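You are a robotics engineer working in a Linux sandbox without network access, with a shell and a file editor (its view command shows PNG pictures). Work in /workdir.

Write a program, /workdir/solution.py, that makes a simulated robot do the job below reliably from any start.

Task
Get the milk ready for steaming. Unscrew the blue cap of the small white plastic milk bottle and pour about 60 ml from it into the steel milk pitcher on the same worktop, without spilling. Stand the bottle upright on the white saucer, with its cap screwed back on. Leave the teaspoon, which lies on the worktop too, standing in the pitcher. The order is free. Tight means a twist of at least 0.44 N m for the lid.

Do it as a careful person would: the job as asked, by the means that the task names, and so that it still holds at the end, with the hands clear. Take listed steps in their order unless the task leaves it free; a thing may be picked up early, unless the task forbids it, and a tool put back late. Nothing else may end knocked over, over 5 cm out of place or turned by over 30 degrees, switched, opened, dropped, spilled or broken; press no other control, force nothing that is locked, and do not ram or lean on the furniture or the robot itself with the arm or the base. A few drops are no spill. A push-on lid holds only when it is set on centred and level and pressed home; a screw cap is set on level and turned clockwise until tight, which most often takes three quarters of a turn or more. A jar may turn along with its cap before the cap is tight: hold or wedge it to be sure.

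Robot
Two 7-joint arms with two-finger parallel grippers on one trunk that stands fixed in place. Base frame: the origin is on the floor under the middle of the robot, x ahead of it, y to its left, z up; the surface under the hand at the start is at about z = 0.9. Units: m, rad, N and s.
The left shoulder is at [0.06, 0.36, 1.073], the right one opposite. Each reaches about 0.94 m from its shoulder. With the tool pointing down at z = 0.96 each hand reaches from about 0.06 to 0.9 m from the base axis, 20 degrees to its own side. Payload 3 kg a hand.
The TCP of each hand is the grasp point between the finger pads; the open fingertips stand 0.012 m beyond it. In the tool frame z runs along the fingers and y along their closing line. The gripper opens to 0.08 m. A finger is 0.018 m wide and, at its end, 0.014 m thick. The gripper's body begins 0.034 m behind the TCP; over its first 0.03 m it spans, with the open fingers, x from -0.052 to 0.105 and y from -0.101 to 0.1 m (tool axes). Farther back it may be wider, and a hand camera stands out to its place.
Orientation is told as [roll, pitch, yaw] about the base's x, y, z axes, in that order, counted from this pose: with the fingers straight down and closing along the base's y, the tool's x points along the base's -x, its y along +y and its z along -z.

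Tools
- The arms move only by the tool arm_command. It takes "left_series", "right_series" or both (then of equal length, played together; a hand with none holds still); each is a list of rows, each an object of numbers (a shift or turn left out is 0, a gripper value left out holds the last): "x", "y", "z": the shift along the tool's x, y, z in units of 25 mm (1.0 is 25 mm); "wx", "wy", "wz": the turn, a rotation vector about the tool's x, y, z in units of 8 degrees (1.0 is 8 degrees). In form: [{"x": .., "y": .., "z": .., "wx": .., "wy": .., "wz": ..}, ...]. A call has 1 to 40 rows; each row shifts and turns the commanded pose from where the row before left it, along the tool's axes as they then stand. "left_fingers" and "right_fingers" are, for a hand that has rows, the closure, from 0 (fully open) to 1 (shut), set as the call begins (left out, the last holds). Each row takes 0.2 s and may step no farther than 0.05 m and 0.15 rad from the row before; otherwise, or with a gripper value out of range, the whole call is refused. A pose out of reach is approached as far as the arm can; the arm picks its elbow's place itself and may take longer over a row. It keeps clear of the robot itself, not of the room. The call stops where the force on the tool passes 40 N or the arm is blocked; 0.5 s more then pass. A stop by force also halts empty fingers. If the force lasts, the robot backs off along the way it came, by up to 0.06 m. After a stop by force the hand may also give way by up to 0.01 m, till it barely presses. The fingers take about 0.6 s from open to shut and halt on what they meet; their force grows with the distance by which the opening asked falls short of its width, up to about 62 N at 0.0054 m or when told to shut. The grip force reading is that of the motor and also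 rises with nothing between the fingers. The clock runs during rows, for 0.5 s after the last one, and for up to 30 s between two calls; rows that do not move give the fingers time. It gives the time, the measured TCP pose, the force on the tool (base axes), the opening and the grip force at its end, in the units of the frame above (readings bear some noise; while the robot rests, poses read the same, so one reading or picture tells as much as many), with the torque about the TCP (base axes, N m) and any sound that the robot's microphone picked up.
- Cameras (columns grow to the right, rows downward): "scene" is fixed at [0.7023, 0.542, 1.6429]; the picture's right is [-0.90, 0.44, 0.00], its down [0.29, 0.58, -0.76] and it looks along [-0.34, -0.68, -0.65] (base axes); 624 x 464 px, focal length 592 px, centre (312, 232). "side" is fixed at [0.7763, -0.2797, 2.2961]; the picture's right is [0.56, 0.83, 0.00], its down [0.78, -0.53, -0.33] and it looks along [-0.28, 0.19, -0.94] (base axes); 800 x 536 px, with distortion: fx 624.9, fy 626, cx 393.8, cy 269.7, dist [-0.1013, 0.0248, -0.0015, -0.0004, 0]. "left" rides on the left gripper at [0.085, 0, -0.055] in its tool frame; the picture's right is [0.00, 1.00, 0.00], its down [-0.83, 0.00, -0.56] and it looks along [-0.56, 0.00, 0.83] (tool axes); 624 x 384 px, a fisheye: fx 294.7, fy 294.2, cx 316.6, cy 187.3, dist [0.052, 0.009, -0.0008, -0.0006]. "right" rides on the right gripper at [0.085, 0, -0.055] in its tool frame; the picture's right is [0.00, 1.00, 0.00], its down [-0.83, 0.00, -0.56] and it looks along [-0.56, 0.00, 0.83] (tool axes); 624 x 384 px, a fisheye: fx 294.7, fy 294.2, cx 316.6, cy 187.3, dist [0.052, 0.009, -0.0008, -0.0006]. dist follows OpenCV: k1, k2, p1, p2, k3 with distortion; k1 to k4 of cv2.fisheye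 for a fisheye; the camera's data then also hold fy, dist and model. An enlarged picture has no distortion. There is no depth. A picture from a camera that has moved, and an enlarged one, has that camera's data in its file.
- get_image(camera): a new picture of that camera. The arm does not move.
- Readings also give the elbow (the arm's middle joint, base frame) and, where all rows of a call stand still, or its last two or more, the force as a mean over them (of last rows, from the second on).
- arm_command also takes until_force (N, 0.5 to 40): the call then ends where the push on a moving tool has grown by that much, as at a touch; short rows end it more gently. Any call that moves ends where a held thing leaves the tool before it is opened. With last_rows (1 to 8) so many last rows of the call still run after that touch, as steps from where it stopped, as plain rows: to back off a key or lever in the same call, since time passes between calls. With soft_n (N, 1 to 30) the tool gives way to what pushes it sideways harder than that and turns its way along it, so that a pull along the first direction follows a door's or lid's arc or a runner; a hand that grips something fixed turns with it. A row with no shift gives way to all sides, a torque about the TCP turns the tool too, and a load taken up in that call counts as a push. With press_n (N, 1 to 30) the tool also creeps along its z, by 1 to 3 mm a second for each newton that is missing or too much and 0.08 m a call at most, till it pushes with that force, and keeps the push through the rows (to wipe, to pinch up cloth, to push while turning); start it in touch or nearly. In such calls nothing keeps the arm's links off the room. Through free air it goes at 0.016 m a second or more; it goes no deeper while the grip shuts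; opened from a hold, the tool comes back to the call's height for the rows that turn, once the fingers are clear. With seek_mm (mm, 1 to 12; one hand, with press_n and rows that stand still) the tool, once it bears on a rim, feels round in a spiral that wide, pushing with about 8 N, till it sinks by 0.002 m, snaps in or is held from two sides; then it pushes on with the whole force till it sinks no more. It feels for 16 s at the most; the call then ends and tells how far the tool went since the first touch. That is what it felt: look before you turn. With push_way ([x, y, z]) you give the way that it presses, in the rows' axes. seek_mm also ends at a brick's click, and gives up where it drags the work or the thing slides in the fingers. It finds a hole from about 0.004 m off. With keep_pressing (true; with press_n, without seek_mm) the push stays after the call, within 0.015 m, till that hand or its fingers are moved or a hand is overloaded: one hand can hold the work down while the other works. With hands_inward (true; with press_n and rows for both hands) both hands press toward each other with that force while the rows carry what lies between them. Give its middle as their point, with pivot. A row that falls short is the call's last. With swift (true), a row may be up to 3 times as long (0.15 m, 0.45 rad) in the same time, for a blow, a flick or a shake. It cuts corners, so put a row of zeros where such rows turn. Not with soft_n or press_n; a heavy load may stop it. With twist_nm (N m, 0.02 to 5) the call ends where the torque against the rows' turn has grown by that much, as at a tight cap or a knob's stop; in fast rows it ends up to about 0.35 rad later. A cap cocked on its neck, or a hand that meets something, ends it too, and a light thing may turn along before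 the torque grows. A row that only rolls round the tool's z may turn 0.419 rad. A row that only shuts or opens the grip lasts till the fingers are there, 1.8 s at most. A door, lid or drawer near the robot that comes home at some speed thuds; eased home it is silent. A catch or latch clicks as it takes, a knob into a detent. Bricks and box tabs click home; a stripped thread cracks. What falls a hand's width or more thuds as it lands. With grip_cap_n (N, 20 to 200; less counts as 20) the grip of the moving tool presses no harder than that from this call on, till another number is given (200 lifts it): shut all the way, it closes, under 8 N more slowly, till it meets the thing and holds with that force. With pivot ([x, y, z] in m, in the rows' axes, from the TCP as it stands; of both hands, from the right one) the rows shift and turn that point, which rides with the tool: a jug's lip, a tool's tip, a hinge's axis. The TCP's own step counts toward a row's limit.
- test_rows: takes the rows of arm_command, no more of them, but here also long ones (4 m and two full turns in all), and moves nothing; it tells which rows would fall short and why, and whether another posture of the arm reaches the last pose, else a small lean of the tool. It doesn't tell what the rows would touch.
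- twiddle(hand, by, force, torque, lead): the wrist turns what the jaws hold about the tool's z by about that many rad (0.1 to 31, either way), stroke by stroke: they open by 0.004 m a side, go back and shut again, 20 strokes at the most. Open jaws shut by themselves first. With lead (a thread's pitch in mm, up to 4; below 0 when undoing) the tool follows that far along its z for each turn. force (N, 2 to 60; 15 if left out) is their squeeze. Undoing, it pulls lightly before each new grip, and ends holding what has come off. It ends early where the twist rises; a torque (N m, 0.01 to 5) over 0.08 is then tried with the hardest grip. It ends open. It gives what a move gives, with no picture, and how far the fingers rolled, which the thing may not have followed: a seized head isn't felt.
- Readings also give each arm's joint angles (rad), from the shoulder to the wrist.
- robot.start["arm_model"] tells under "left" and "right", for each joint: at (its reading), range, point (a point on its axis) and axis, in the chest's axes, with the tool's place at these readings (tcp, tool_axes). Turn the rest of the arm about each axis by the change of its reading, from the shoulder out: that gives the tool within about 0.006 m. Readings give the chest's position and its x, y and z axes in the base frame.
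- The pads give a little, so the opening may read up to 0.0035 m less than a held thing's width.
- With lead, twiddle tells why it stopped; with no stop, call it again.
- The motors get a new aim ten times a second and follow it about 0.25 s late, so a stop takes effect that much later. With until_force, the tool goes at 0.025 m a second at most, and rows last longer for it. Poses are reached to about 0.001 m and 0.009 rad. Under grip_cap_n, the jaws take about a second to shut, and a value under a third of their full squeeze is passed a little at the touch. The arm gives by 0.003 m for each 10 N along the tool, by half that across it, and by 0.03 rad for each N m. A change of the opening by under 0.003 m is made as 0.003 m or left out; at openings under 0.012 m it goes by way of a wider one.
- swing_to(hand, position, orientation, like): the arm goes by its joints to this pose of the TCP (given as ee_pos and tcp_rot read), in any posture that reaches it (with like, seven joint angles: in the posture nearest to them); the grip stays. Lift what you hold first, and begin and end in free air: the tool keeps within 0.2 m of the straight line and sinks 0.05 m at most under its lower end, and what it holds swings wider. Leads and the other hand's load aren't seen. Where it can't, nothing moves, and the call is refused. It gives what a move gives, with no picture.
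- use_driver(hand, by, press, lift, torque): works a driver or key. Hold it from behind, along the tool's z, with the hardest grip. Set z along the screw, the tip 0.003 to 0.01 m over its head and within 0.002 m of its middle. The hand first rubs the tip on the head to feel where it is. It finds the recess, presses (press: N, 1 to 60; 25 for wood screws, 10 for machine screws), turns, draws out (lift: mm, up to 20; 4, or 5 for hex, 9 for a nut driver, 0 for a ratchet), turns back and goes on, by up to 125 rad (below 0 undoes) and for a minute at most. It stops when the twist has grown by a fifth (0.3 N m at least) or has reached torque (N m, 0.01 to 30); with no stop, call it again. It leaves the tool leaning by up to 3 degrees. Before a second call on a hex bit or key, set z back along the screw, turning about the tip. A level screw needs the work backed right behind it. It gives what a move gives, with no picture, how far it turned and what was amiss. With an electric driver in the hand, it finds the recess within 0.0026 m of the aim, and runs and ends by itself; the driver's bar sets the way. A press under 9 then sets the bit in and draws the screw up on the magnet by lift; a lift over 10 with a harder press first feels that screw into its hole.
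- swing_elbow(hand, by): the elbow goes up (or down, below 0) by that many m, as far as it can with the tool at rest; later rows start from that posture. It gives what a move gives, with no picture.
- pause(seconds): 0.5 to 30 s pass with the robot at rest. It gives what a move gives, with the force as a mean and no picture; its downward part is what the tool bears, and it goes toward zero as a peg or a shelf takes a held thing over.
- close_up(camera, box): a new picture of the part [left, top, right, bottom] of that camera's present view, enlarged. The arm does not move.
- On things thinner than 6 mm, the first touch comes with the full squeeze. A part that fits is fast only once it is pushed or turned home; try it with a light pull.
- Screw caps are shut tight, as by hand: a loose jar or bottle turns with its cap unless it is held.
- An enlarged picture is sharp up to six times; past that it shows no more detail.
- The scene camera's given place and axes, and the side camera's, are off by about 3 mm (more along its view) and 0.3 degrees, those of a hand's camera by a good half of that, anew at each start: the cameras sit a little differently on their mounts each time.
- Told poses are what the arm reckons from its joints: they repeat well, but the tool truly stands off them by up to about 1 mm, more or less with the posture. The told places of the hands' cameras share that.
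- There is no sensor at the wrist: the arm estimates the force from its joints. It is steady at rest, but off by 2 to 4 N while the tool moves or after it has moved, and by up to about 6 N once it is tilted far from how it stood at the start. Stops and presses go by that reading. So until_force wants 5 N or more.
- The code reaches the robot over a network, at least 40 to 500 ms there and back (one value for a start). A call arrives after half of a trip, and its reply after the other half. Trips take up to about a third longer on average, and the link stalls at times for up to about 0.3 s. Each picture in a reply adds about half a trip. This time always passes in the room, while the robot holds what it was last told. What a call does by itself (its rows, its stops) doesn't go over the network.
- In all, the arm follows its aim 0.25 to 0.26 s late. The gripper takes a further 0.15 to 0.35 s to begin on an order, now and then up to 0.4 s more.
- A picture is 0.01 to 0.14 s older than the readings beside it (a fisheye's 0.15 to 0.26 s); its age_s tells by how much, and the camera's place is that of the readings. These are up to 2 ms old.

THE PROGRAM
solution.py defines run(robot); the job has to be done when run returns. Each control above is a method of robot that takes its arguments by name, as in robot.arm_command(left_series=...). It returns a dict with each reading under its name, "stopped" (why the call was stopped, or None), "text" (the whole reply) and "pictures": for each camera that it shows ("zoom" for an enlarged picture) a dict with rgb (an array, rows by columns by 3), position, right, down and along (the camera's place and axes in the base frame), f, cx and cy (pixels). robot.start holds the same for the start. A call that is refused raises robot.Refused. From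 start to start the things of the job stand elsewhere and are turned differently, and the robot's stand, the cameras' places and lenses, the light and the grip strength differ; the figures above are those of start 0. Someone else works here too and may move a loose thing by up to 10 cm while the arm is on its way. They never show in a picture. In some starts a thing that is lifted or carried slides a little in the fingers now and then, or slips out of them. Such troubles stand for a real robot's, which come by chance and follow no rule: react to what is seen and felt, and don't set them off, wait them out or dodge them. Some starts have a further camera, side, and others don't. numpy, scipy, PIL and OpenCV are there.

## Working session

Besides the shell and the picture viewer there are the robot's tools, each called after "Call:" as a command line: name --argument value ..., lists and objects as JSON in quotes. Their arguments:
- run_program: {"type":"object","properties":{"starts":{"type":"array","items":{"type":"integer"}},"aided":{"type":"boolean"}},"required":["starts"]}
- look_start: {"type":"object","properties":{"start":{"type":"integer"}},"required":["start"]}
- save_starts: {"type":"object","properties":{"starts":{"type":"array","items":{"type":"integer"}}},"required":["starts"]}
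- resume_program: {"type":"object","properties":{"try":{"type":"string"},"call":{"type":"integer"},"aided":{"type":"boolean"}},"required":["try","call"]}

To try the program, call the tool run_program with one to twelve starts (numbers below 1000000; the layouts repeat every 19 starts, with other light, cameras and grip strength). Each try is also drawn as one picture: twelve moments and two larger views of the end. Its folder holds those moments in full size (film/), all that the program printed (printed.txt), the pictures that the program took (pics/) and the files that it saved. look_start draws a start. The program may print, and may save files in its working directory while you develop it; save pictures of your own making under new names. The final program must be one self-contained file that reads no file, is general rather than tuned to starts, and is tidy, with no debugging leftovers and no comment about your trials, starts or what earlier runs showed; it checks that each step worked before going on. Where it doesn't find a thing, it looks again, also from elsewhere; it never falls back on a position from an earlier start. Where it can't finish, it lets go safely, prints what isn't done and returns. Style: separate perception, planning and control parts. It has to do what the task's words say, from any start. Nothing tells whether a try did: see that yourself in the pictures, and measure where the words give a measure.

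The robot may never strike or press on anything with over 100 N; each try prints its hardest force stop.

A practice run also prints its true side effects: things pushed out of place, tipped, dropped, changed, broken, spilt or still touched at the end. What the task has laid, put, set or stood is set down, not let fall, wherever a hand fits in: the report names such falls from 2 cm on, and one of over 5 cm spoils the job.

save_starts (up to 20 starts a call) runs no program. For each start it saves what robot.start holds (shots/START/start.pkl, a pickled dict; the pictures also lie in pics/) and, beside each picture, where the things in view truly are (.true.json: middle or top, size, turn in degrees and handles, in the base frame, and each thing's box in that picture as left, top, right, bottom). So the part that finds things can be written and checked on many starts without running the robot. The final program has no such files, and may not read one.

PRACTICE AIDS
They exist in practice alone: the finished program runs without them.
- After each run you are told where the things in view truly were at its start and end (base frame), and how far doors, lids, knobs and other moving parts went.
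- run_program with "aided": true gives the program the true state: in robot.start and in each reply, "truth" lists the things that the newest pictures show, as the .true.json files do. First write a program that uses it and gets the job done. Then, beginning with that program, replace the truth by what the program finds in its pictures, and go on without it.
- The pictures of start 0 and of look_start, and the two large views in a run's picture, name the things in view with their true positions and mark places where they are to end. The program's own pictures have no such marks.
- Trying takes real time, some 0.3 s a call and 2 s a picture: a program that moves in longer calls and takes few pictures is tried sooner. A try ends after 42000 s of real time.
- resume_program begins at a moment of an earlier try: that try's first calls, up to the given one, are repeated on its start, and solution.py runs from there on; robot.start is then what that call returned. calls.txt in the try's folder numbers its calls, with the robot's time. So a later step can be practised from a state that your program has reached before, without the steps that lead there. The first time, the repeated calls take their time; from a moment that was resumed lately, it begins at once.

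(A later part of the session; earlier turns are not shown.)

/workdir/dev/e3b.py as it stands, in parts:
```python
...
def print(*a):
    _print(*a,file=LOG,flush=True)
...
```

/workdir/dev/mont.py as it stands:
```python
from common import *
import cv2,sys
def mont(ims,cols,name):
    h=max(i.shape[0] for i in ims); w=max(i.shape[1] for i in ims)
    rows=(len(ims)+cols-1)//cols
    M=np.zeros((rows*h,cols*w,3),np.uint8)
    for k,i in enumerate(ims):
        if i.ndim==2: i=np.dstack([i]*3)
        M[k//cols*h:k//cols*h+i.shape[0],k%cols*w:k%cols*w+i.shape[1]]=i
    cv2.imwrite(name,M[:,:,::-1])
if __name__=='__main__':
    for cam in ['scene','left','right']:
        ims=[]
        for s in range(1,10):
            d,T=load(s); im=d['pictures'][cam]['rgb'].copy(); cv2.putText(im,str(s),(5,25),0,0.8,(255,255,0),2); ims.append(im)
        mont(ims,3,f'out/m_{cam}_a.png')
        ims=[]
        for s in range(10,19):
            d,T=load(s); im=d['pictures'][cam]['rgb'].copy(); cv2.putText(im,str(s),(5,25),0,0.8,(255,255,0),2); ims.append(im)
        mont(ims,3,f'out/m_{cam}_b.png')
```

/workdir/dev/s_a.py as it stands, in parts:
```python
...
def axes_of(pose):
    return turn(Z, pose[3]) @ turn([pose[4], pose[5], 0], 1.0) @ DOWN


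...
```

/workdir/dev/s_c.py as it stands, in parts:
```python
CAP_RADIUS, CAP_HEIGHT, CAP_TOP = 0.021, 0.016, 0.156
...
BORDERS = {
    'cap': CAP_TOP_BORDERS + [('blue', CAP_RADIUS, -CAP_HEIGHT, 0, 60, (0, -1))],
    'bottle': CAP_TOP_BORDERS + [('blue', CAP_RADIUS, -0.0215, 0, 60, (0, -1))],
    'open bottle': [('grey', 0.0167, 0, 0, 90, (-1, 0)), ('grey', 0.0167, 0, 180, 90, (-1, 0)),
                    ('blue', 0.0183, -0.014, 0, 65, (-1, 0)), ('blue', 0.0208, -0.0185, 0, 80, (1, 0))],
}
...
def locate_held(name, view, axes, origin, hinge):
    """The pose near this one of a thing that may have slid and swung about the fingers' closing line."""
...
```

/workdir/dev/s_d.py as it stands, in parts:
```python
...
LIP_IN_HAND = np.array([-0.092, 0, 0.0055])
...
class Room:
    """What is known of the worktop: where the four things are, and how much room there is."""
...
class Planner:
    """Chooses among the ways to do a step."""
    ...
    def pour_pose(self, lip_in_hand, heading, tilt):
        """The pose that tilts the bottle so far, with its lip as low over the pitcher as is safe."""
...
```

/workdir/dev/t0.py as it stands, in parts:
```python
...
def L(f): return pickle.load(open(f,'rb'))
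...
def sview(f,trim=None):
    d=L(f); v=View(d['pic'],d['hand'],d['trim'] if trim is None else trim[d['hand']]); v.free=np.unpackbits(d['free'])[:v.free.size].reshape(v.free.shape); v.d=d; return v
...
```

```bash
cd /workdir/dev; cat s_e.py; cat s_f.py
```

```text
# ======================================================================================== control

class Trouble(Exception):
    """A step didn't work."""


class Body:
    """Moves the robot's arms, fingers and cameras, and keeps its latest readings."""

    def __init__(self, robot):
        self.robot, self.readings = robot, robot.start
        self.heading = dict.fromkeys(HANDS, 0.0)
        self.trim = dict.fromkeys(HANDS, np.zeros(6))
        self.load = dict.fromkeys(HANDS, NO_LOAD)

    def call(self, control, **arguments):
        reply = getattr(self.robot, control)(**arguments)
        if 'left_ee_pos' in reply:
            self.readings = reply
        return reply

    def pose(self, hand):
        axes = Rotation.from_euler('xyz', self.readings[hand + '_tcp_rot']).as_matrix() @ DOWN
        return pose_of(self.readings[hand + '_ee_pos'], axes, self.heading[hand])

    def state(self):
        return {hand: (self.pose(hand), np.array(self.readings[hand + '_joint angles'])) for hand in HANDS}

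    def gap(self, hand):
        return self.readings[hand + '_finger_gap']

    def balls(self, hand):
        return balls_at(self.pose(hand), np.vstack([HAND_BALLS, finger_balls(self.gap(hand)), self.load[hand]]))

    def rows(self, hand, poses):
        rows = []
        for first, second in zip([self.pose(hand)] + poses, poses):
            axes = axes_of(first)
            shift = (second - first)[:3] @ axes / 0.025
            swing = Rotation.from_matrix(axes.T @ axes_of(second)).as_rotvec() / np.radians(8)
            rows.append(dict(zip(('x', 'y', 'z', 'wx', 'wy', 'wz'), map(float, [*shift, *swing]))))
        return rows

    def can_follow(self, hand, poses):
        """Whether the robot itself finds that the hand can go through these poses."""
        path = densely([self.pose(hand)] + poses, 0.3, 0.7)[1:]
        try:
            reply = self.call('test_rows', **{hand + '_series': self.rows(hand, path)})
        except self.robot.Refused:
            return False
        return 'would fall short' not in reply['text']

    def play(self, paths, **options):
        """Takes the hands through equally long lists of poses, a row each; tells why they stopped."""
        count = len(next(iter(paths.values())))
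        for first in range(0, count, 40):
            parts = {hand: path[first:first + 40] for hand, path in paths.items()}
            reply = self.call('arm_command', **options,
                              **{hand + '_series': self.rows(hand, part) for hand, part in parts.items()})
            self.heading.update({hand: part[-1][3] for hand, part in parts.items()})
            if reply['stopped']:
                return reply['stopped']
        return None

    def eased(self, hand, poses, pace, count=None):
        """Poses for the rows that lead through these, gently starting and stopping at each."""
        path = []
        for first, second in zip([self.pose(hand)] + poses, poses):
            rows = count or steps_between(first, second, 0.031 * pace, 0.093 * pace) + 1
            path += [first + (second - first) * (1 - np.cos(np.pi * k / rows)) / 2 for k in range(1, rows + 1)]
        return path

    def move(self, hand, *poses, pace=1.0):
        stopped = self.play({hand: self.eased(hand, list(poses), pace) + [poses[-1]]})
        miss = self.pose(hand) - poses[-1]
        if stopped or np.linalg.norm(miss[:3]) > 0.006 or np.linalg.norm(miss[3:]) > 0.06:
            raise Trouble(f'the {hand} hand did not get where it was sent ({stopped or "it fell short"})')

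    def move_both(self, goals):
        count = max(len(self.eased(hand, [goal], 1.0)) for hand, goal in goals.items())
        stopped = self.play({hand: self.eased(hand, [goal], 1.0, count) + [goal] for hand, goal in goals.items()})
        if stopped:
            raise Trouble(f'the hands were stopped ({stopped})')

    def touch(self, hand, goal, force=6.0):
        """Moves slowly toward a pose until the hand meets something; tells whether it did."""
        start = self.pose(hand)
        path = list(np.linspace(start, goal, steps_between(start, goal, 0.002, 0.05) + 1)[1:])
        return bool(self.play({hand: path}, until_force=force))

    def fingers(self, hand, gap, force=200, rows=5):
        self.call('arm_command', **{hand + '_series': [{'x': 0}] * rows, hand + '_fingers': 1 - gap / 0.08},
                  grip_cap_n=force)
        return self.gap(hand)

    def grip(self, hand, force):
        return self.fingers(hand, 0, force, 9)

    def seen(self, picture, hand):
        view = View(picture, hand, self.trim[hand])
        own = np.vstack([HAND_BALLS[:7], finger_balls(self.gap(hand)), self.load[hand]])
        other = HANDS[hand == 'left']
        return view.hide(np.vstack([balls_at(self.pose(hand), own), self.balls(other)]))

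    def look(self, hand):
        return self.seen(self.call('get_image', camera=hand)['pictures'][hand], hand)

    def zoom(self, wide, point, radius):
        """An enlarged picture of what lies around a point in a hand's wide view; None if out of sight."""
        middle, half = wide.project(point), radius / wide.pixel_size(point)
        size = np.array(wide.grey.shape[::-1])
        if ((middle < 0.3 * half) | (middle > size - 0.3 * half)).any():
            return None
        return self.zoom_box(wide.camera, np.r_[np.maximum(middle - half, 0), np.minimum(middle + half, size)])

    def zoom_box(self, hand, box):
        return self.seen(self.call('close_up', camera=hand, box=[int(edge) for edge in box])['pictures']['zoom'], hand)


# ============================================================================================ job

AREA = (0.28, -0.45), (1.02, 0.36)
LOOK_RADIUS = {'bottle': 0.05, 'pitcher': 0.07, 'saucer': 0.085, 'spoon': 0.095}
GOOD_FIT = {'bottle': 0.45, 'pitcher': 0.42, 'saucer': 0.4, 'spoon': 0.38}
WAITING = pose_at([0.52, -0.24, 1.19], np.pi / 2, np.pi / 2)
TARGET_ML = 60


class Job:
    def __init__(self, robot):
        self.body, self.planner = Body(robot), Planner(robot.start)
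        self.places = {}

    # ---- looking

    def survey(self, names):
        """Looks over the whole worktop with both hands."""
        body, wides, zooms = self.body, [], []
        body.move_both({hand: pose_at([body.pose(hand)[0], SURVEY[0][hand][1], 1.31]) for hand in HANDS})
        for stop in SURVEY:
            body.move_both(stop)
            for hand in HANDS:
                wides.append(body.look(hand))
                if not stop[hand][3]:
                    zooms.append(body.zoom_box(hand, (160, 0, 472, 300)))
        body.trim = calibrate(wides)
        for view in wides + zooms:
            view.mount(body.trim[view.camera])
        for name in names:
            guesses = search(name, wides + zooms, *AREA)
            fits = [sorted((refine(name, view, guess) for view in wides + zooms), key=lambda fit: -fit[1])
                    for guess in guesses]
            self.places[name] = max(fits, key=lambda found: found[0][1] + found[1][1])[0][0]
        self.planner.room = Room(self.places, *map_worktop(wides, self.places.values()))

    def spot(self, name, hand):
        """Finds a thing near its last place in a hand's present view; tells how far it is from there."""
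        wide, last = self.body.look(hand), self.places[name]
        for guesses in (lambda: [last], lambda: search(name, [wide], last - 0.14, last + 0.14, 3)):
            for guess in guesses():
                close = self.body.zoom(wide, guess[:3] + OUTLINES[name][0][0][0, 2] * Z, LOOK_RADIUS[name])
                place, fit = refine(name, close, guess) if close else (None, 0)
                if fit > GOOD_FIT[name]:
                    self.places[name] = place
                    return apart(place, last) + 0.06 * abs(wrap(place[3] - last[3]))
        return None

    def find(self, name, hand, height):
        """Looks for a thing from one side after another."""
        for attempt in range(6):
            self.go(self.choose(self.planner.viewpoints(hand, name, height + 0.08 * (attempt // 3),
                                                        self.body.load[hand], attempt)))
            if self.spot(name, hand) is not None:
                return
        raise Trouble(f'the {name} is not to be seen')

    # ---- getting about

    def choose(self, options, avoid=NO_LOAD, needed=True):
        for option in self.planner.rank(options, self.body.state(), avoid)[:12]:
            if self.body.can_follow(option.hand, option.route + option.poses[1:]):
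                return option
        if needed:
            raise Trouble('no clear way was found')
        return None

    def go(self, option, pace=1.0):
        self.body.move(option.hand, *option.route, pace=pace)

    def park(self, hand):
        start = self.body.pose(hand)
        if np.abs(start - PARK[hand]).max() > 0.02:
            self.body.move(hand, *self.planner.arms[hand].route(start, PARK[hand], 1.25))

    def approach(self, name, hand, options, height):
        """Takes a hand to the start of the best option, and makes sure from there where the thing is."""
        for _ in range(5):
            option, before = self.choose(options()), self.places[name]
            self.go(option)
            change = self.spot(name, option.hand)
            if change is None:
                self.find(name, option.hand, height)
            elif change < 0.012:
                after = self.places[name]
                swing = wrap(after[3] - before[3]) * (name == 'spoon')
                option.poses = [np.r_[after[:3] + turn(Z, swing) @ (pose[:3] - before[:3]), pose[3] + swing, pose[4:]]
                                for pose in option.poses]
                return option
        raise Trouble(f'the {name} does not stay in place')

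    # ---- the bottle

    def lift_bottle(self, hand, *onward):
        """Takes the bottle by its cap, such that the hand also reaches the places that follow."""
        body, planner = self.body, self.planner
        self.park(HANDS[hand == 'left'])
        for _ in range(4):
            body.fingers(hand, 0.08, rows=1)
            pitch = planner.cap_pitch(hand, self.places['bottle'], *onward) or 0
            option = self.approach('bottle', hand, lambda: planner.cap_grasps(hand, pitch), 1.2)
            body.move(hand, option.poses[1], pace=0.7)
            if body.touch(hand, option.poses[2], 8.0):
                body.move(hand, option.poses[0])
                continue
            if abs(body.grip(hand, 45) - 0.041) < 0.004:
                self.hang_bottle(hand, self.places['bottle'][:3])
                body.move(hand, shifted(body.pose(hand), 0.03 * Z), pace=0.4)
                if body.gap(hand) > 0.03:
                    return
            body.load[hand] = NO_LOAD
            body.fingers(hand, 0.08)
            body.move(hand, option.poses[0])
        raise Trouble('the bottle could not be lifted')

    def hang_bottle(self, hand, foot):
        pose = self.body.pose(hand)
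        self.foot_in_hand = to_tool(pose, foot) * [1, 0, 1]
        up = Z @ axes_of(pose)
        self.body.load[hand] = bottle_balls(self.foot_in_hand + BOTTLE_HEIGHT * up, up)

    def set_bottle_down(self, hand, option):
        body = self.body
        body.move(hand, option.poses[1], shifted(option.poses[2], 0.008 * Z), pace=0.5)
        if not body.touch(hand, shifted(option.poses[2], -0.008 * Z), 7.0):
            raise Trouble('the bottle met nothing to stand on')
        self.places['bottle'] = np.r_[to_base(body.pose(hand), self.foot_in_hand)[:2], option.spot[2], 0]
        body.fingers(hand, 0.08)
        body.load[hand] = NO_LOAD
        body.move(hand, shifted(body.pose(hand), 0.035 * Z), shifted(option.poses[0], 0.045 * Z), pace=0.7)

    def bottle_settings(self, hand, spots):
        start = self.body.pose(hand)
        for option in self.planner.bottle_settings(hand, self.foot_in_hand, -start[5], spots):
            option.height = self.planner.carrying_height(start, option.spot)
            yield option

    def pass_bottle_on(self, hand, goal):
        """Stands the bottle where the other hand can take it to the goal."""
        planner = self.planner
        spots = [(spot, 8 * apart(spot, goal)) for spot in planner.room.free_spots(0.07, ['bottle'])
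                 if all(planner.cap_pitch(each, spot) == 0 for each in HANDS)]
        option = self.choose(self.bottle_settings(hand, sorted(spots, key=lambda entry: entry[1])[:12]))
        self.go(option, 0.7)
        self.set_bottle_down(hand, option)

    def open_bottle(self):
        body, planner = self.body, self.planner
        if planner.cap_pitch('left', self.places['bottle']) != 0:
            self.lift_bottle('right')
            self.pass_bottle_on('right', STATION)
        self.lift_bottle('left')
        lip = to_base(STATION, LIP_IN_HAND)
        over = pose_at(lip + (CAP_GRASP - BOTTLE_HEIGHT) * Z)
        body.move('left', *planner.arms['left'].route(body.pose('left'), over, over[2]), pace=0.7)
        body.look('left')
        body.move('right', shifted(STATION, [0, -0.16, 0.05]), shifted(STATION, -0.09 * Y))
        body.look('right')
        body.move('right', STATION, pace=0.5)
        if abs(body.grip('right', 35) - 0.068) > 0.005:
            raise Trouble('the right hand did not get hold of the bottle')
        body.look('right')
        reply = body.call('twiddle', hand='left', by=-12.0, force=40, torque=2.0, lead=-3)
        if 'come off' not in reply['text']:
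            raise Trouble('the cap did not come off')
        body.load['left'] = np.array([[0, 0, 0.003, 0.024]])
        body.load['right'] = bottle_balls(LIP_IN_HAND, -X)
        self.cap_off = body.pose('left')
        body.look('left')
        body.move('left', shifted(self.cap_off, 0.03 * Z), pace=0.3)
        self.view_mouth()

    def view_mouth(self):
        body = self.body
        lip = to_base(STATION, LIP_IN_HAND)
        body.move('left', pose_at(lip + [0.02, 0, 0.09]))
        load, body.load['right'] = body.load['right'], NO_LOAD
        wide = body.look('left')
        body.zoom(wide, lip, 0.04)
        body.zoom(wide, body.pose('left')[:3], 0.035)
        body.look('right')
        body.load['right'] = load

    def close_bottle(self):
        body = self.body
        body.move('right', *self.planner.arms['right'].route(body.pose('right'), STATION, STATION[2]), pace=0.5)
        self.view_mouth()
        body.move('left', shifted(self.cap_off, 0.03 * Z), shifted(self.cap_off, 0.008 * Z), pace=0.6)
        body.look('left')
        body.touch('left', shifted(self.cap_off, -0.012 * Z), 6.0)
        body.look('left')
        body.call('twiddle', hand='left', by=14.0, force=30, torque=0.65, lead=3)
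        body.look('left')
        end = body.pose('left')
        body.move('left', pose_at(end[:3]))
        if abs(body.grip('left', 45) - 0.041) > 0.004:
            raise Trouble('the left hand did not get hold of the cap')
        self.hang_bottle('left', body.pose('left')[:3] - CAP_GRASP * Z)
        body.fingers('right', 0.08)
        body.load['right'] = NO_LOAD
        body.move('right', shifted(STATION, -0.09 * Y), pace=0.6)
        body.look('right')
        body.move('right', shifted(STATION, [0, -0.16, 0.05]), PARK['right'])

    def stand_bottle(self):
        hand = 'left'
        if self.planner.cap_pitch(hand, self.places['saucer']) != 0:
            self.pass_bottle_on(hand, self.places['saucer'])
            hand = 'right'
            self.lift_bottle(hand, self.places['saucer'])
        option = self.approach('saucer', hand, lambda: self.bottle_settings(
            hand, [(self.places['saucer'][:3] + 0.008 * Z, 0)]), 1.2)
        self.set_bottle_down(hand, option)
        self.spot('bottle', hand)

    # ---- pouring

    def pour(self):
        body, planner = self.body, self.planner
        body.move('right', WAITING, pace=0.5)
        self.find('pitcher', 'left', 1.33)
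        pour = self.choose(planner.pours(LIP_IN_HAND))
        self.go(pour, 0.5)
        body.move('right', pour.poses[1], pace=0.4)
        pour.load = body.load['right']
        lookout = self.choose(planner.lookouts(pour.heading), pour.balls(pour.poses[1:]))
        standby = body.pose('left')
        self.go(lookout)
        self.spot('pitcher', 'left')
        self.fill(pour.heading)
        body.move('left', *planner.arms['left'].route(body.pose('left'), standby, 1.26))
        body.move('right', pour.poses[0], pace=0.4)

    def fill(self, heading):
        pass

    # ---- the spoon

    def lift_spoon(self, hands, for_standing):
        body, planner = self.body, self.planner
        option = self.approach('spoon', hands[0], lambda: planner.spoon_grasps(hands, for_standing), 1.15)
        hand = option.hand
        body.fingers(hand, option.gap)
        body.move(hand, option.poses[1], shifted(option.poses[2], 0.006 * Z), pace=0.7)
        if body.touch(hand, shifted(option.poses[2], -0.005 * Z), 5.0):
            body.move(hand, shifted(body.pose(hand), 0.0007 * Z))
        body.look(hand)
        gap = body.grip(hand, 60)
        pose, spoon = body.pose(hand), self.places['spoon']
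        way = level(spoon[3] + option.skew)
        pinch = at_height(spoon[:3] + option.along * level(spoon[3]), TABLE + spoon_height(option.along))
        self.pinch_in_hand = to_tool(pose, pinch) * [1, 0, 1]
        self.tip_in_hand = self.pinch_in_hand + ((0.07 - option.along) * way + (0.0105 - spoon_height(option.along)) * Z) @ axes_of(pose)
        body.move(hand, shifted(pose, 0.02 * Z), pace=0.4)
        body.look(hand)
        return option if gap > 0.002 and body.gap(hand) > 0.002 else None

    def stand_spoon(self):
        body, planner = self.body, self.planner
        self.park('right')
        hand = 'left'
        if not self.choose(planner.spoon_grasps([hand], True), needed=False):
            self.relay_spoon()
        grasp = self.lift_spoon([hand], True)
        if not grasp:
            raise Trouble('the spoon could not be lifted')
        body.move(hand, grasp.poses[0], pace=0.7)
        way = unit(self.tip_in_hand - self.pinch_in_hand)
        option = self.choose(planner.spoon_standings(hand, self.tip_in_hand, way))
        self.go(option, 0.7)
        body.look(hand)
        body.move(hand, option.poses[1], pace=0.5)
        body.touch(hand, shifted(option.poses[2], 0.006 * option.way), 5.0)
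        body.look(hand)
        body.fingers(hand, 0.014)
        body.look(hand)
        pose = body.pose(hand)
        body.move(hand, shifted(pose, -0.04 * axes_of(pose)[:, 2]), shifted(pose, 0.12 * Z - 0.04 * axes_of(pose)[:, 2]), pace=0.5)
        body.fingers(hand, 0.08, rows=1)
        self.go(self.choose(planner.viewpoints(hand, 'pitcher', 1.2, NO_LOAD, 0)))
        self.spot('pitcher', hand)

    def relay_spoon(self):
        """Lays the spoon where the hand has room to take it by the end."""
        body, planner = self.body, self.planner
        grasp = self.lift_spoon(['left'], False)
        if not grasp:
            raise Trouble('the spoon could not be lifted')
        body.move('left', grasp.poses[0], pace=0.7)
        old, options = self.places['spoon'], []
        for spot in planner.room.free_spots(0.1, ['spoon']):
            for swing in np.radians([180, 120, 240]):
                new = np.r_[spot, planner.facing('left', spot) + swing]
                yaw = new[3] - old[3] - grasp.skew
                poses = [np.r_[new[:3] + turn(Z, new[3] - old[3]) @ (pose[:3] - old[:3]), pose[3] + yaw, pose[4:]] for pose in grasp.poses[1:]]
                room = planner.room.clearance(np.r_[spot, 0][None], ['spoon'])
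                options.append(Option('left', [shifted(poses[1], 0.12 * Z), *poses], 10 * max(0, 0.16 - room) + 5 * apart(spot, [0.55, 0]) + abs(swing - np.pi), gap=grasp.gap, ignore=['spoon'], place=new))
        option = self.choose(options)
        self.go(option, 0.7)
        body.move('left', option.poses[1], shifted(option.poses[2], 0.006 * Z), pace=0.6)
        body.touch('left', shifted(option.poses[2], -0.005 * Z), 5.0)
        body.fingers('left', 0.022)
        body.move('left', option.poses[0], pace=0.7)
        self.places['spoon'] = option.place


def run(robot):
    job = Job(robot)
    try:
        job.survey(OUTLINES)
        job.open_bottle()
        job.pour()
        job.close_bottle()
        job.stand_bottle()
        job.stand_spoon()
    except Trouble as trouble:
        print('Not done:', trouble)
```

```bash
cd /workdir/dev; cat wrap.py; cat t0.py; cat sv.py; cat t15.py; cat vol.py; cat t7.py
```

```text
# ---------------------------------------------------------------- dev only
import pickle, traceback, time, sys
np.set_printoptions(precision=4, suppress=True, linewidth=220)
LOG = open('log.txt', 'w')
def log(*a): print(*a, file=LOG, flush=True)
TRUTH = {}
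class Proxy:
    def __init__(s, r): s.r = r; s.start = r.start; s.Refused = r.Refused; s.n = 0; s.last = r.start; s.shown = {}; s.note(r.start)
    def note(s, o):
        for t in o.get('truth') or []:
            TRUTH[t['name']] = t
            if t['name'] in ('milk bottle', 'lid', 'teaspoon', 'milk pitcher', 'saucer'):
                k = (t['centre'], t['yaw'], t['tilt'])
                if s.shown.get(t['name']) != k: s.shown[t['name']] = k; log('      T', t['name'], *k)
    def __getattr__(s, name):
        def f(**kw):
            s.n += 1
            fr = [x.name for x in traceback.extract_stack() if x.name in vars(Job)]
            short = {k: (len(v) if k.endswith('series') else np.round(v, 3).tolist() if isinstance(v, float) else v) for k, v in kw.items()}
            try: o = getattr(s.r, name)(**kw)
            except Exception as e: log(s.n, name, short, 'REFUSED', e); raise
            if name == 'test_rows':
                if 'short' in o['text']: log(s.n, 'test', o['text'][:200])
                return o
            if 'left_ee_pos' in o: s.last = o
            l = s.last
            hs = [h for h in HANDS if h + '_series' in kw or kw.get('hand') == h]
            log(s.n, f"t={l['clock']:.1f}", '/'.join(fr[-2:]), name, str(short).replace("'", '').replace('_series', ''), *[f"| {h[0]} {l[h+'_ee_pos']} {l[h+'_tcp_rot']} F{l[h+'_contact_force']} g{l[h+'_finger_gap']} {l[h+'_gripper_force']}" for h in hs], '| STOP ' + str(o['stopped']) if o.get('stopped') else '')
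            if name == 'twiddle' or o.get('stopped') or 'sound' in o['text']: log('   ', {k: v for k, v in o.items() if k not in ('text', 'pictures', 'truth', 'clock', 'stopped') and not any(w in k for w in ('chest', 'joint', 'elbow', 'left_', 'right_'))}, [l[h + '_ft_torque'] for h in hs])
            s.note(o)
            return o
        return f
_seen = Body.seen
def seen(self, picture, hand):
    v = _seen(self, picture, hand); v.n = self.robot.n
    pickle.dump(dict(pic=picture, hand=hand, trim=self.trim[hand], free=np.packbits(v.free), pose={h: self.pose(h) for h in HANDS}, gap={h: self.gap(h) for h in HANDS}, truth={k: t for k, t in TRUTH.items() if k in ('milk bottle', 'lid', 'teaspoon', 'milk pitcher', 'saucer')}, clock=self.readings['clock'], where=[x.name for x in traceback.extract_stack() if x.name in vars(Job)], places=dict(JOB[0].places)), open(f'v{v.n:03d}.pkl', 'wb'))
    return v
Body.seen = seen
JOB = []
_init = Job.__init__
def init(self, robot): _init(self, robot); JOB.append(self)
Job.__init__ = init
_refine = refine
def refine(name, view, place):
    p, f = _refine(name, view, place)
    if JOB[0].planner.room: log('   refine', name, p, round(f, 2))
    return p, f
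_choose = Job.choose
def choose(self, *a, **k):
    t = time.time(); o = _choose(self, *a, **k)
    log('   choose', o and (o.hand, o.poses[-1], round(o.cost, 2)), round(time.time() - t, 1), 's'); return o
Job.choose = choose
_survey = Job.survey
def survey(self, *a):
    _survey(self, *a); log('   survey', self.places, {h: t * 1e3 for h, t in self.body.trim.items()})
    r = self.planner.room; pickle.dump(dict(places=dict(r.places), bare=r.bare, open=r.open_space, trim=self.body.trim, start={k: v for k, v in self.body.robot.start.items() if k != 'pictures'}), open('room.pkl', 'wb'))
Job.survey = survey
_run = run
def run(robot):
    try: _run(Proxy(robot))
    except Exception: log(traceback.format_exc()); print(traceback.format_exc()[-300:])
import pickle,time,sys,glob
for f in 'abcdef': exec(open(f'/workdir/dev/s_{f}.py').read())
from mont import mont
np.set_printoptions(precision=2,suppress=True,linewidth=200)
def L(f): return pickle.load(open(f,'rb'))
SS=[1,2,4,6,7,8,11,16,17,18]
def pic(s,n): return L(f'/workdir/runs/006_start{s}/{n}.pkl')[0]
def truth(s): return L(f'/workdir/runs/006_start{s}/sp2.pkl')[2]
def trims(s): return L('/workdir/dev/out/trims.pkl')[s]
def view(s,n):
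    h='right' if 'right' in n else 'left'
    return View(pic(s,n),h,trims(s)[h])
def paxis(t):
    a=np.radians(t['yaw']); return np.r_[np.array(t['centre'][:2])+0.0165*np.array([np.cos(a),np.sin(a)]),0.997],a
def draw(im,v,P,col=(255,0,0),closed=False):
    uv=v.project(P); cv2.polylines(im,[np.round(uv*16).astype(np.int32)],closed,col,1,cv2.LINE_AA,4)
def tplace(s,name):
    T=truth(s)
    if name=='pitcher': P,a=paxis(T['milk pitcher']); return np.r_[P[:2],.9,a]
    t=T[dict(bottle='lid',saucer='saucer',spoon='teaspoon')[name]]; return np.r_[t['centre'][:2],.9,np.radians(t['yaw'])]
def sview(f,trim=None):
    d=L(f); v=View(d['pic'],d['hand'],d['trim'] if trim is None else trim[d['hand']]); v.free=np.unpackbits(d['free'])[:v.free.size].reshape(v.free.shape); v.d=d; return v
def survey_views(run):
    R=L(f'/workdir/runs/{run}/room.pkl'); V=[]
    for f in sorted(glob.glob(f'/workdir/runs/{run}/v*.pkl')):
        v=sview(f,R['trim'])
        if 'survey' not in v.d['where']: break
        V.append(v)
    return V,R
def tpl(T,name):
    if name=='pitcher': P,a=paxis(T['milk pitcher']); return np.r_[P[:2],.9,a]
    t=T[dict(bottle='milk bottle',saucer='saucer',spoon='teaspoon')[name]]; return np.r_[t['centre'][:2],.9,np.radians(t['yaw'])]
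# sv.py run_dir cols scale n n n ... -> out/a.png montage of saved views
import sys,pickle,numpy as np,cv2
def L(f): return pickle.load(open(f,'rb'))
cols,sc=int(sys.argv[1]),float(sys.argv[2]); ims=[]
for a in sys.argv[3:]:
    d,ns=a.split(':')
    for n in ns.split(','):
        v=L(f'/workdir/runs/{d}/v{int(n):03d}.pkl'); im=v['pic']['rgb'].copy()
        h=int(384*sc); im=cv2.resize(im,(int(im.shape[1]*h/im.shape[0]),h),interpolation=cv2.INTER_AREA)
        c=np.zeros((h,int(624*sc),3),np.uint8); c[:,:min(im.shape[1],c.shape[1])]=im[:,:c.shape[1]]
        cv2.putText(c,f"{d[-7:]}:{n}{v['hand'][0]}",(3,14),0,0.45,(255,0,0),1); ims.append(c)
while len(ims)%cols: ims.append(ims[0]*0)
cv2.imwrite('/workdir/dev/out/a.png',np.vstack([np.hstack(ims[i:i+cols]) for i in range(0,len(ims),cols)])[...,::-1])
from t0 import *
RUNS=[r.split('/')[-1] for r in sorted(glob.glob('/workdir/runs/00[78]*'))]
rv=lambda a:np.degrees(Rotation.from_matrix(a).as_rotvec())
for run in RUNS:
    v=sview(f'/workdir/runs/{run}/v034.pkl'); P=v.d['pose']['left']; t=time.time()
    ax,o,s=locate_held('bottle',v,np.eye(3),P[:3]+.005*Z,axes_of(P)[:,1]); out=[run[-7:],'hang',(o-v.d['truth']['lid']['centre']-.008*Z)*1e3,rv(ax)[1].round(1),round(s,2)]
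    v=sview(f'/workdir/runs/{run}/v046.pkl'); P=v.d['pose']['left']
    ax,o,s=locate_held('cap',v,np.eye(3),P[:3]+.005*Z,axes_of(P)[:,1]); out+=['cap',(o-v.d['truth']['lid']['centre']-.008*Z)*1e3,rv(ax)[1].round(1),round(s,2)]
    v=sview(f'/workdir/runs/{run}/v045.pkl'); 
    ax,o,s=locate_held('open bottle',v,np.eye(3),to_base(STATION,LIP_IN_HAND),-X); out+=['lip',(o-v.d['truth']['milk bottle']['centre']-.0765*ax[:,2])*1e3,rv(ax)[0].round(1),round(s,2),round(time.time()-t,1)]
    print(*out)
for run in ('008_start20','008_start23','008_start27','008_start30'):
    v=sview(f'/workdir/runs/{run}/v073.pkl'); P=v.d['pose']['left']
    ax,o,s=locate_held('bottle',v,np.eye(3),P[:3]+.005*Z,axes_of(P)[:,1]); print('open fingers',(o-v.d['truth']['lid']['centre']-.008*Z)*1e3,rv(ax),round(s,2))
for n in (117,120,125):
    v=sview(f'/workdir/runs/008_start30/v{n}.pkl'); P=v.d['pose']['left']; t=time.time()
    g=pose_at(np.zeros(3),0,-np.radians(42)); tip=np.array([-.009*np.cos(.733)-0,0,0]); 
    P0=sview(f'/workdir/runs/008_start30/v117.pkl').d['pose']['left']; sp=v.d['places']['spoon']; tip=to_tool(P0,sp[:3]+turn(Z,sp[3])@SPOON_TIP)
    axes=axes_of(P)@axes_of(pose_at(np.zeros(3),0,np.radians(48))).T
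    ax,o,s=locate_held('spoon',v,axes,to_base(P,tip),axes_of(P)[:,1]); print(n,tip*1e3,to_tool(P,o)*1e3,rv(axes.T@ax),round(s,2),round(time.time()-t,1))
for run,n in [('008_start30',136)]+[(r,52) for r in RUNS]:
    v=sview(f'/workdir/runs/{run}/v{n:03d}.pkl'); t=time.time(); p,f=refine('pitcher',v,v.d['places']['pitcher']); print(run,n,round(f,2),round(standing_spoon(v,p),2),round(time.time()-t,1))
for run in RUNS:
    V,R=survey_views(run); bare=bare_worktop([v for v in V if v.picture.get('model')]); T=V[-1].d['truth']
    for name in ('spoon','pitcher','bottle','saucer'):
        print(run[-7:],name[:2],*[('T' if apart(g,tpl(T,name))<.02 else 'f')+f'{stands_free(name,g,bare):.1f}' for g in search(name,V,*AREA)],end=' | ')
    print()
import numpy as np
PROF=np.array([(0.031,0.001),(0.0352,0.008),(0.0352,0.100),(0.0322,0.112),(0.0262,0.123),(0.0185,0.132),(0.017,0.135),(0.017,0.153)])
zz=np.linspace(0.001,0.153,300); rr=np.interp(zz,PROF[:,1],PROF[:,0]); dz=zz[1]-zz[0]
def V(th,head=0):
    # liquid where  z cos - x sin <= 0.153 cos - 0.017 sin + head
    x0=(zz*np.cos(th)-(0.153*np.cos(th)-0.017*np.sin(th)+head))/np.sin(th)
    c=np.clip(x0/rr,-1,1); return (rr**2*(np.arccos(c)-c*np.sqrt(1-c*c))).sum()*dz*1e6
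if __name__=='__main__':
    cum=np.cumsum(np.pi*rr**2)*dz*1e6
    for d in range(20,96,4):
        v=V(np.radians(d)); print(d,round(v),round(V(np.radians(d),0.003)),round(V(np.radians(d),0.006)),'level',round(np.interp(v,cum,zz),4))
from t0 import *
from common import load
# offline planner check on all layouts, with clutter maps from run 006 where there is one
for s in SS:
    st=L(f'/workdir/runs/006_start{s}/start.pkl'); pl=Planner(st)
    places={n:tplace(s,n) for n in OUTLINES}
    V=[view(s,f's{k}{h}') for k in range(3) for h in HANDS]
    pl.room=Room(places,*map_worktop(V,places.values()))
    def stt(**kw):
        out={}
        for h in HANDS:
            p0=pose_at(st[h+'_ee_pos']); q=np.array(st[h+'_joint angles']); g=kw.get(h,PARK[h])
            for p in densely([p0,g]): q=pl.arms[h].inverse(p,q)[0]
            out[h]=(g,q)
        return out
    def show(tag,opts,state,f=lambda o:'',**k):
        t=time.time(); R=pl.rank(opts,state,**k); print(f'  {tag} n={len(R)} {time.time()-t:.1f}s',*([R[0].poses[-1],round(R[0].cost,2),f(R[0])] if R else [])); return R
    print(s,len(pl.room.free_spots(.07,['bottle'])),len(pl.room.free_spots(.1,['spoon'])),[pl.cap_pitch(h,places['saucer']) for h in HANDS])
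    show('cap',pl.cap_grasps('left',0),stt())
    P=show('pour',pl.pours(LIP_IN_HAND),stt(right=WAITING),lambda o:np.degrees(o.heading-pl.facing('right',places['pitcher'])))[0]
    P.load=bottle_balls(LIP_IN_HAND,-X)
    show('look',pl.lookouts(P.heading),stt(),avoid=P.balls(P.poses[1:]))
    places['bottle']=places['saucer']+[0,0,.008,0]
    R=show('spoon',pl.spoon_grasps(['left'],True),stt(),lambda o:o.skew); show('spoonR',pl.spoon_grasps(['right'],True),stt(),lambda o:o.skew)
    if not R: show('relay',pl.spoon_grasps(['left'],False),stt(),lambda o:(o.skew,o.along))
    b=np.array([np.cos(.68),0,np.sin(.68)])
    show('stand',pl.spoon_standings('left',np.array([-.006,0,.009])+b*.102,b),stt())
```

```bash
cd /workdir; ls runs; ls runs/008_start30 | head -80 | tr '\n' ' '; cut -c1-260 runs/008_start30/log.txt | sed -n 28,140p
```

```text
002_start0
003_start12
003_start13
004_start0
005_start0
006_start1
006_start11
006_start16
006_start17
006_start18
006_start2
006_start4
006_start6
006_start7
006_start8
007_start1
007_start4
007_start7
007_start8
008_start20
008_start23
008_start26
008_start27
008_start30
calls.txt film film.png log.txt pics printed.txt room.pkl solution.py v003.pkl v004.pkl v005.pkl v006.pkl v008.pkl v009.pkl v011.pkl v012.pkl v013.pkl v014.pkl v016.pkl v017.pkl v019.pkl v020.pkl v021.pkl v022.pkl v027.pkl v028.pkl v034.pkl v036.pkl v039.pkl v041.pkl v044.pkl v045.pkl v046.pkl v047.pkl v051.pkl v052.pkl v058.pkl v059.pkl v064.pkl v065.pkl v066.pkl v067.pkl v069.pkl v071.pkl v073.pkl v078.pkl v090.pkl v091.pkl v098.pkl v099.pkl v104.pkl v105.pkl v111.pkl v112.pkl v117.pkl v120.pkl v125.pkl v128.pkl v130.pkl v135.pkl v136.pkl    survey {'bottle': array([ 0.4623, -0.1973,  0.9   ,  0.    ]), 'saucer': array([ 0.7123, -0.2513,  0.9   ,  0.    ]), 'pitcher':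 array([0.3673, 0.0187, 0.9   , 3.194 ]), 'spoon': array([0.5871, 0.2063, 0.9   , 0.1885])} {'left': array([ 0.4677,  1.4602, -2.
23 t=48.7 lift_bottle/park arm_command {right: 20} | r [0.4191, -0.5493, 1.3691] [0.0, 0.0, -0.005] F[-0.4, 0.1, -0.8] g0.08 0.1 
24 t=49.5 open_bottle/lift_bottle arm_command {left: 1, left_fingers: 0.0, grip_cap_n: 200} | l [0.7199, 0.1201, 1.1899] [0.0, -0.002, 0.002] F[-0.6, -1.3, 0.4] g0.08 0.1 
   choose ('left', array([ 0.4623, -0.1973,  1.051 , -0.9456,  0.    ,  0.    ]), np.float64(0.0)) 0.2 s
26 t=53.9 approach/go arm_command {left: 18} | l [0.4609, -0.1962, 1.1417] [0.002, -0.002, -0.948] F[-0.1, 0.2, 1.3] g0.08 0.1 
27 t=53.9 approach/spot get_image {camera: left} 
28 t=53.9 approach/spot close_up {camera: left, box: [226, 84, 402, 259]} 
   refine bottle [ 0.4628 -0.1966  0.9     0.    ] 0.87
29 t=55.9 open_bottle/lift_bottle arm_command {left: 5} | l [0.4626, -0.1966, 1.0806] [-0.004, 0.004, -0.948] F[1.4, -0.8, -0.5] g0.08 0.1 
30 t=59.5 open_bottle/lift_bottle arm_command {until_force: 8.0, left: 15} | l [0.4628, -0.1965, 1.0506] [0.004, -0.003, -0.947] F[-0.8, 0.8, 1.7] g0.08 0.1 
31 t=63.3 open_bottle/lift_bottle arm_command {left: 9, left_fingers: 1.0, grip_cap_n: 45} | l [0.4627, -0.1967, 1.0506] [0.004, -0.003, -0.947] F[-1.2, 0.3, 1.6] g0.0416 41.5 
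      T milk bottle [0.462, -0.196, 0.977] -159.0 0
      T lid [0.462, -0.196, 1.049] -159.0 0
32 t=64.9 open_bottle/lift_bottle arm_command {left: 5} | l [0.4631, -0.1968, 1.0811] [0.004, -0.002, -0.947] F[-0.5, -0.3, -5.2] g0.0416 41.2 
      T milk bottle [0.462, -0.196, 1.007] -159.0 0
      T lid [0.462, -0.196, 1.079] -159.0 0
33 t=70.5 open_bottle arm_command {left: 25} | l [0.549, 0.0062, 1.2196] [-0.003, 0.0, 0.0] F[0.3, -1.5, -3.2] g0.0416 41.6 
      T milk bottle [0.548, 0.006, 1.145] -105.0 0
      T lid [0.548, 0.006, 1.217] -105.0 0
34 t=70.5 open_bottle get_image {camera: left} 
35 t=79.2 open_bottle arm_command {right: 40} | r [0.5498, -0.0894, 1.1309] [-2.897, -1.567, -1.811] F[0.1, 0.4, -0.4] g0.08 0.0 
      T milk bottle [0.548, 0.006, 1.145] -104.0 0
      T lid [0.548, 0.006, 1.217] -104.0 0
36 t=79.2 open_bottle get_image {camera: right} 
37 t=81.6 open_bottle arm_command {right: 8} | r [0.5507, -0.0006, 1.1294] [3.074, -1.57, -1.506] F[0.3, -0.9, -0.1] g0.08 0.0 
38 t=84.5 open_bottle arm_command {right: 9, right_fingers: 1.0, grip_cap_n: 35} | r [0.5496, -0.0003, 1.1292] [-0.258, -1.565, 1.829] F[-0.9, -0.9, -0.1] g0.0664 28.3 
      T milk bottle [0.55, 0.006, 1.146] -104.0 1
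      T lid [0.549, 0.006, 1.218] -104.0 1
39 t=84.5 open_bottle get_image {camera: right} 
40 t=118.2 open_bottle twiddle {hand: left, by: -12.0, force: 40, torque: 2.0, lead: -3} | l [0.5502, 0.006, 1.2297] [-0.005, -0.005, 1.047] F[0.1, -1.1, -1.4] g0.0412 36.1 | STOP it has come off its thread and is still held
    {'fingers rolled': -7.33, 'strokes': 3} [[0.08, 0.03, 0.17]]
      T milk bottle [0.55, 0.006, 1.146] -104.0 0
      T lid [0.55, 0.005, 1.227] -44.0 0
41 t=118.2 open_bottle get_image {camera: left} 
42 t=120.2 open_bottle arm_command {left: 6} | l [0.5497, 0.0063, 1.2601] [-0.005, -0.005, 1.047] F[0.5, -1.6, -2.3] g0.0412 35.9 
      T lid [0.55, 0.006, 1.258] -43.0 0
43 t=123.5 open_bottle/view_mouth arm_command {left: 14} | l [0.5708, 0.0049, 1.3119] [0.0, 0.0, 0.005] F[0.0, -0.1, 0.6] g0.0412 36.2 
      T lid [0.57, 0.005, 1.31] -103.0 1
44 t=123.5 open_bottle/view_mouth get_image {camera: left} 
      T milk bottle [0.551, 0.006, 1.146] -104.0 0
45 t=123.5 open_bottle/view_mouth close_up {camera: left, box: [241, 59, 387, 205]} 
      T milk bottle [0.55, 0.006, 1.146] -104.0 0
46 t=123.5 open_bottle/view_mouth close_up {camera: left, box: [210, 199, 411, 384]} 
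47 t=123.5 open_bottle/view_mouth get_image {camera: right} 
48 t=128.6 pour arm_command {right: 19} | r [0.5197, -0.2396, 1.1904] [-1.993, -1.567, -2.721] F[-1.0, 0.6, -3.7] g0.0664 27.2 
      T milk bottle [0.52, -0.234, 1.205] -105.0 1
   choose ('left', array([ 0.3739,  0.0113,  1.33  , -0.8379,  0.    ,  0.    ]), np.float64(0.0)) 0.7 s
50 t=132.1 find/go arm_command {left: 14} | l [0.3735, 0.0123, 1.33] [0.0, -0.002, -0.838] F[0.9, -1.0, -0.1] g0.0412 35.9 
      T lid [0.373, 0.013, 1.328] -151.0 1
51 t=132.1 find/spot get_image {camera: left} 
52 t=132.1 find/spot close_up {camera: left, box: [263, 15, 366, 119]} 
   refine pitcher [0.3718 0.0194 0.9    3.2289] 0.58
   choose ('right', array([ 0.4534, -0.0476,  1.0202,  2.4541,  0.    , -0.1745]), np.float64(7.21)) 1.4 s
54 t=138.4 pour/go arm_command {right: 25} | r [0.4213, -0.0223, 1.1294] [0.017, -1.424, 2.435] F[2.1, -0.2, -3.9] g0.0664 27.6 
      T milk bottle [0.415, -0.017, 1.141] -55.0 10
      T lid [0.373, 0.013, 1.328] -152.0 1
55 t=140.8 pour arm_command {right: 9} | r [0.4222, -0.0214, 1.044] [0.0, -1.22, 2.459] F[1.0, 0.1, -3.4] g0.0664 27.3 
      T milk bottle [0.414, -0.015, 1.054] -55.0 21
   choose ('left', array([ 0.3831,  0.0879,  1.1533, -1.7347,  0.    , -0.2793]), np.float64(5.03)) 0.6 s
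57 t=145.6 pour/go arm_command {left: 20} | l [0.3825, 0.088, 1.1532] [-0.004, -0.279, -1.728] F[-0.9, 0.6, 1.6] g0.0412 35.2 
      T lid [0.382, 0.087, 1.151] 158.0 16
58 t=145.6 pour/spot get_image {camera: left} 
      T lid [0.383, 0.087, 1.151] 158.0 16
59 t=145.6 pour/spot close_up {camera: left, box: [234, 62, 398, 225]} 
      T lid [0.383, 0.088, 1.151] 158.0 16
   refine pitcher [0.3713 0.0191 0.9    3.2987] 0.48
60 t=150.5 pour arm_command {left: 20} | l [0.3733, 0.0127, 1.3308] [0.002, -0.007, -0.85] F[-0.5, -0.5, -0.7] g0.0412 36.0 
      T lid [0.373, 0.013, 1.328] -152.0 0
61 t=152.9 pour arm_command {right: 9} | r [0.4213, -0.0215, 1.1298] [0.007, -1.424, 2.449] F[0.7, 0.1, -4.0] g0.0664 27.7 
      T milk bottle [0.415, -0.016, 1.137] -55.0 9
62 t=158.5 close_bottle arm_command {right: 25} | r [0.5497, 0.0001, 1.1305] [-1.065, -1.566, 2.639] F[-1.1, -0.3, -4.1] g0.0664 26.8 
      T milk bottle [0.55, 0.007, 1.133] -105.0 2
63 t=161.5 close_bottle/view_mouth arm_command {left: 12} | l [0.5703, 0.0057, 1.3104] [-0.002, 0.005, -0.002] F[-2.0, 0.3, 0.0] g0.0412 36.1 
      T lid [0.57, 0.006, 1.308] -103.0 1
64 t=161.5 close_bottle/view_mouth get_image {camera: left} 
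65 t=161.5 close_bottle/view_mouth close_up {camera: left, box: [239, 60, 386, 208]} 
66 t=161.5 close_bottle/view_mouth close_up {camera: left, box: [210, 198, 411, 384]} 
67 t=161.5 close_bottle/view_mouth get_image {camera: right} 
68 t=167.5 close_bottle arm_command {left: 24} | l [0.55, 0.0061, 1.2381] [-0.004, -0.01, 1.051] F[0.2, 1.5, 2.5] g0.0412 36.0 
      T lid [0.55, 0.006, 1.236] -43.0 0
69 t=167.5 close_bottle get_image {camera: left} 
70 t=170.4 close_bottle arm_command {until_force: 6.0, left: 11} | l [0.5501, 0.0062, 1.2187] [-0.009, -0.003, 1.052] F[-1.5, -0.7, 3.8] g0.0412 36.3 
      T milk bottle [0.55, 0.007, 1.132] -105.0 2
      T lid [0.55, 0.006, 1.216] -43.0 0
71 t=170.4 close_bottle get_image {camera: left} 
72 t=224.4 close_bottle twiddle {hand: left, by: 14.0, force: 30, torque: 0.65, lead: 3} | l [0.5508, 0.0082, 1.2169] [0.007, -0.002, -1.445] F[-0.1, 1.5, -0.2] g0.0624 0.0 | STOP the twist at the wrist rose to the torque asked for
    {'fingers rolled': 12.723, 'strokes': 6} [[-0.14, 0.08, 0.12]]
      T milk bottle [0.55, 0.007, 1.133] -105.0 0
      T lid [0.55, 0.007, 1.205] -65.0 0
73 t=224.4 close_bottle get_image {camera: left} 
74 t=228.7 close_bottle arm_command {left: 18} | l [0.5508, 0.008, 1.2164] [-0.001, -0.003, -0.005] F[0.0, 1.4, 0.6] g0.0624 0.0 
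75 t=231.9 close_bottle arm_command {left: 9, left_fingers: 1.0, grip_cap_n: 45} | l [0.5501, 0.0083, 1.2166] [-0.001, -0.003, -0.005] F[-0.1, 1.0, 1.5] g0.0404 41.0 
      T lid [0.55, 0.008, 1.205] -65.0 0
76 t=233.9 close_bottle arm_command {right: 5, right_fingers: 0.0, grip_cap_n: 200} | r [0.5497, 0.0002, 1.1301] [-1.988, -1.571, -2.724] F[0.9, 0.4, 0.9] g0.08 0.1 
      T milk bottle [0.55, 0.008, 1.131] -105.0 0
      T lid [0.55, 0.008, 1.203] -65.0 0
77 t=235.9 close_bottle arm_command {right: 7} | r [0.55, -0.0904, 1.1301] [-0.672, -1.571, 2.241] F[1.1, 0.9, -0.7] g0.08 0.0 
      T milk bottle [0.55, 0.007, 1.131] -105.0 0
78 t=235.9 close_bottle get_image {camera: right} 
79 t=244.6 close_bottle arm_command {right: 40} | r [0.4187, -0.5495, 1.3707] [0.0, -0.002, 0.0] F[0.7, -0.4, -0.5] g0.08 0.1 
      T milk bottle [0.551, 0.008, 1.132] -105.0 0
      T lid [0.55, 0.008, 1.204] -65.0 0
   choose ('left', array([ 0.62  , -0.12  ,  1.051 , -0.7087,  0.    , -0.003 ]), np.float64(1.28)) 2.8 s
81 t=248.8 pass_bottle_on/go arm_command {left: 13} | l [0.62, -0.1199, 1.0975] [0.004, 0.0, -0.71] F[-0.2, 1.6, -0.2] g0.0404 40.9 
      T milk bottle [0.619, -0.12, 1.013] -146.0 0
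      T lid [0.62, -0.12, 1.085] -105.0 0
82 t=250.7 pass_bottle_on/set_bottle_down arm_command {left: 6} | l [0.6198, -0.1202, 1.0608] [-0.004, -0.004, -0.71] F[-0.3, -0.1, 2.6] g0.0404 40.1 
      T milk bottle [0.619, -0.121, 0.977] -146.0 1
      T lid [0.62, -0.12, 1.049] -105.0 1
83 t=252.1 pass_bottle_on/set_bottle_down arm_command {until_force: 7.0, left: 9} | l [0.6195, -0.1201, 1.0608] [-0.002, -0.007, -0.703] F[0.5, -0.6, 1.7] g0.0404 40.8 | STOP stopped in row 4 (left hand): the force on the tool changed by as much as was asked; 
    {'stopped in row 4 (left hand)': "the force on the tool changed by as much as was asked; the commanded pose now lies on the row's line, as far along as the tool got"} [[-0.07, 0.0, 0.07]]
      T milk bottle [0.619, -0.121, 0.977] -145.0 1
      T lid [0.619, -0.12, 1.049] -105.0 1
```

View /workdir/start0/pics/000_scene.png

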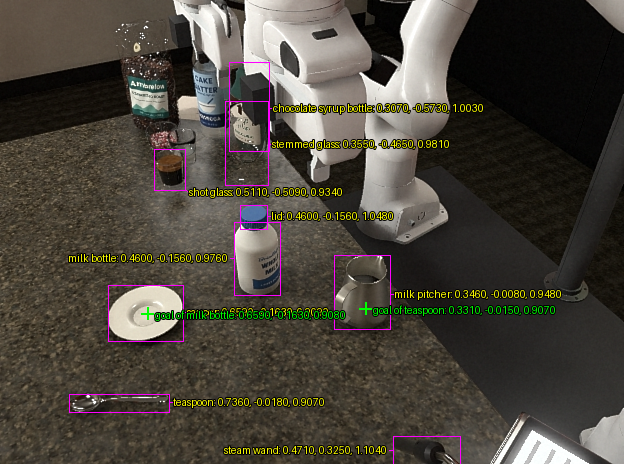

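```bash
cd /workdir/dev; python3 sv.py 3 0.8 008_start30:34,73,104,117,125,136; cat > t16.py <<'E'
from t0 import *
RUNS=[r.split('/')[-1] for r in sorted(glob.glob('/workdir/runs/00[78]*'))]
rv=lambda a:np.degrees(Rotation.from_matrix(a).as_rotvec())
for dep in (-0.0215,-0.0208,-0.02):
  BORDERS['bottle'][2]=('blue', CAP_RADIUS, dep, 0, 60, (0, -1)); o1=[];o2=[]
  for run in RUNS:
    v=sview(f'/workdir/runs/{run}/v034.pkl'); P=v.d['pose']['left']
    ax,o,s=locate_held('bottle',v,np.eye(3),P[:3]+.005*Z,axes_of(P)[:,1]); o1.append([*((o-v.d['truth']['lid']['centre']-.008*Z)*1e3),rv(ax)[1],s])
  print(dep,np.mean(o1,0),np.std(o1,0))
pl=Planner(L('/workdir/runs/008_start30/room.pkl')['start']); pl.room=Room({'pitcher':np.array([.4,0,.9,0.])},None,None)
for h in (0,1.5,3.14):
  print([round(pl.pour_pose(LIP_IN_HAND,h,np.radians(t))[1]*1e3) for t in (20,40,50,55,60,65,70,80,90)])
E
python3 t16.py
```

```text
-0.0215 [ 1.87  0.55 -0.13 -1.41  0.62] [0.53 0.87 0.55 0.54 0.02]
-0.0208 [ 0.95  0.53  0.43 -0.83  0.63] [0.59 0.86 0.54 0.5  0.02]
-0.02 [-0.16  0.5   1.09 -0.17  0.62] [0.56 0.85 0.53 0.47 0.02]
[153, 110, 82, 71, 62, 53, 46, 33, 22]
[125, 62, 46, 38, 31, 25, 21, 16, 16]
[146, 71, 55, 48, 42, 36, 30, 21, 16]
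```

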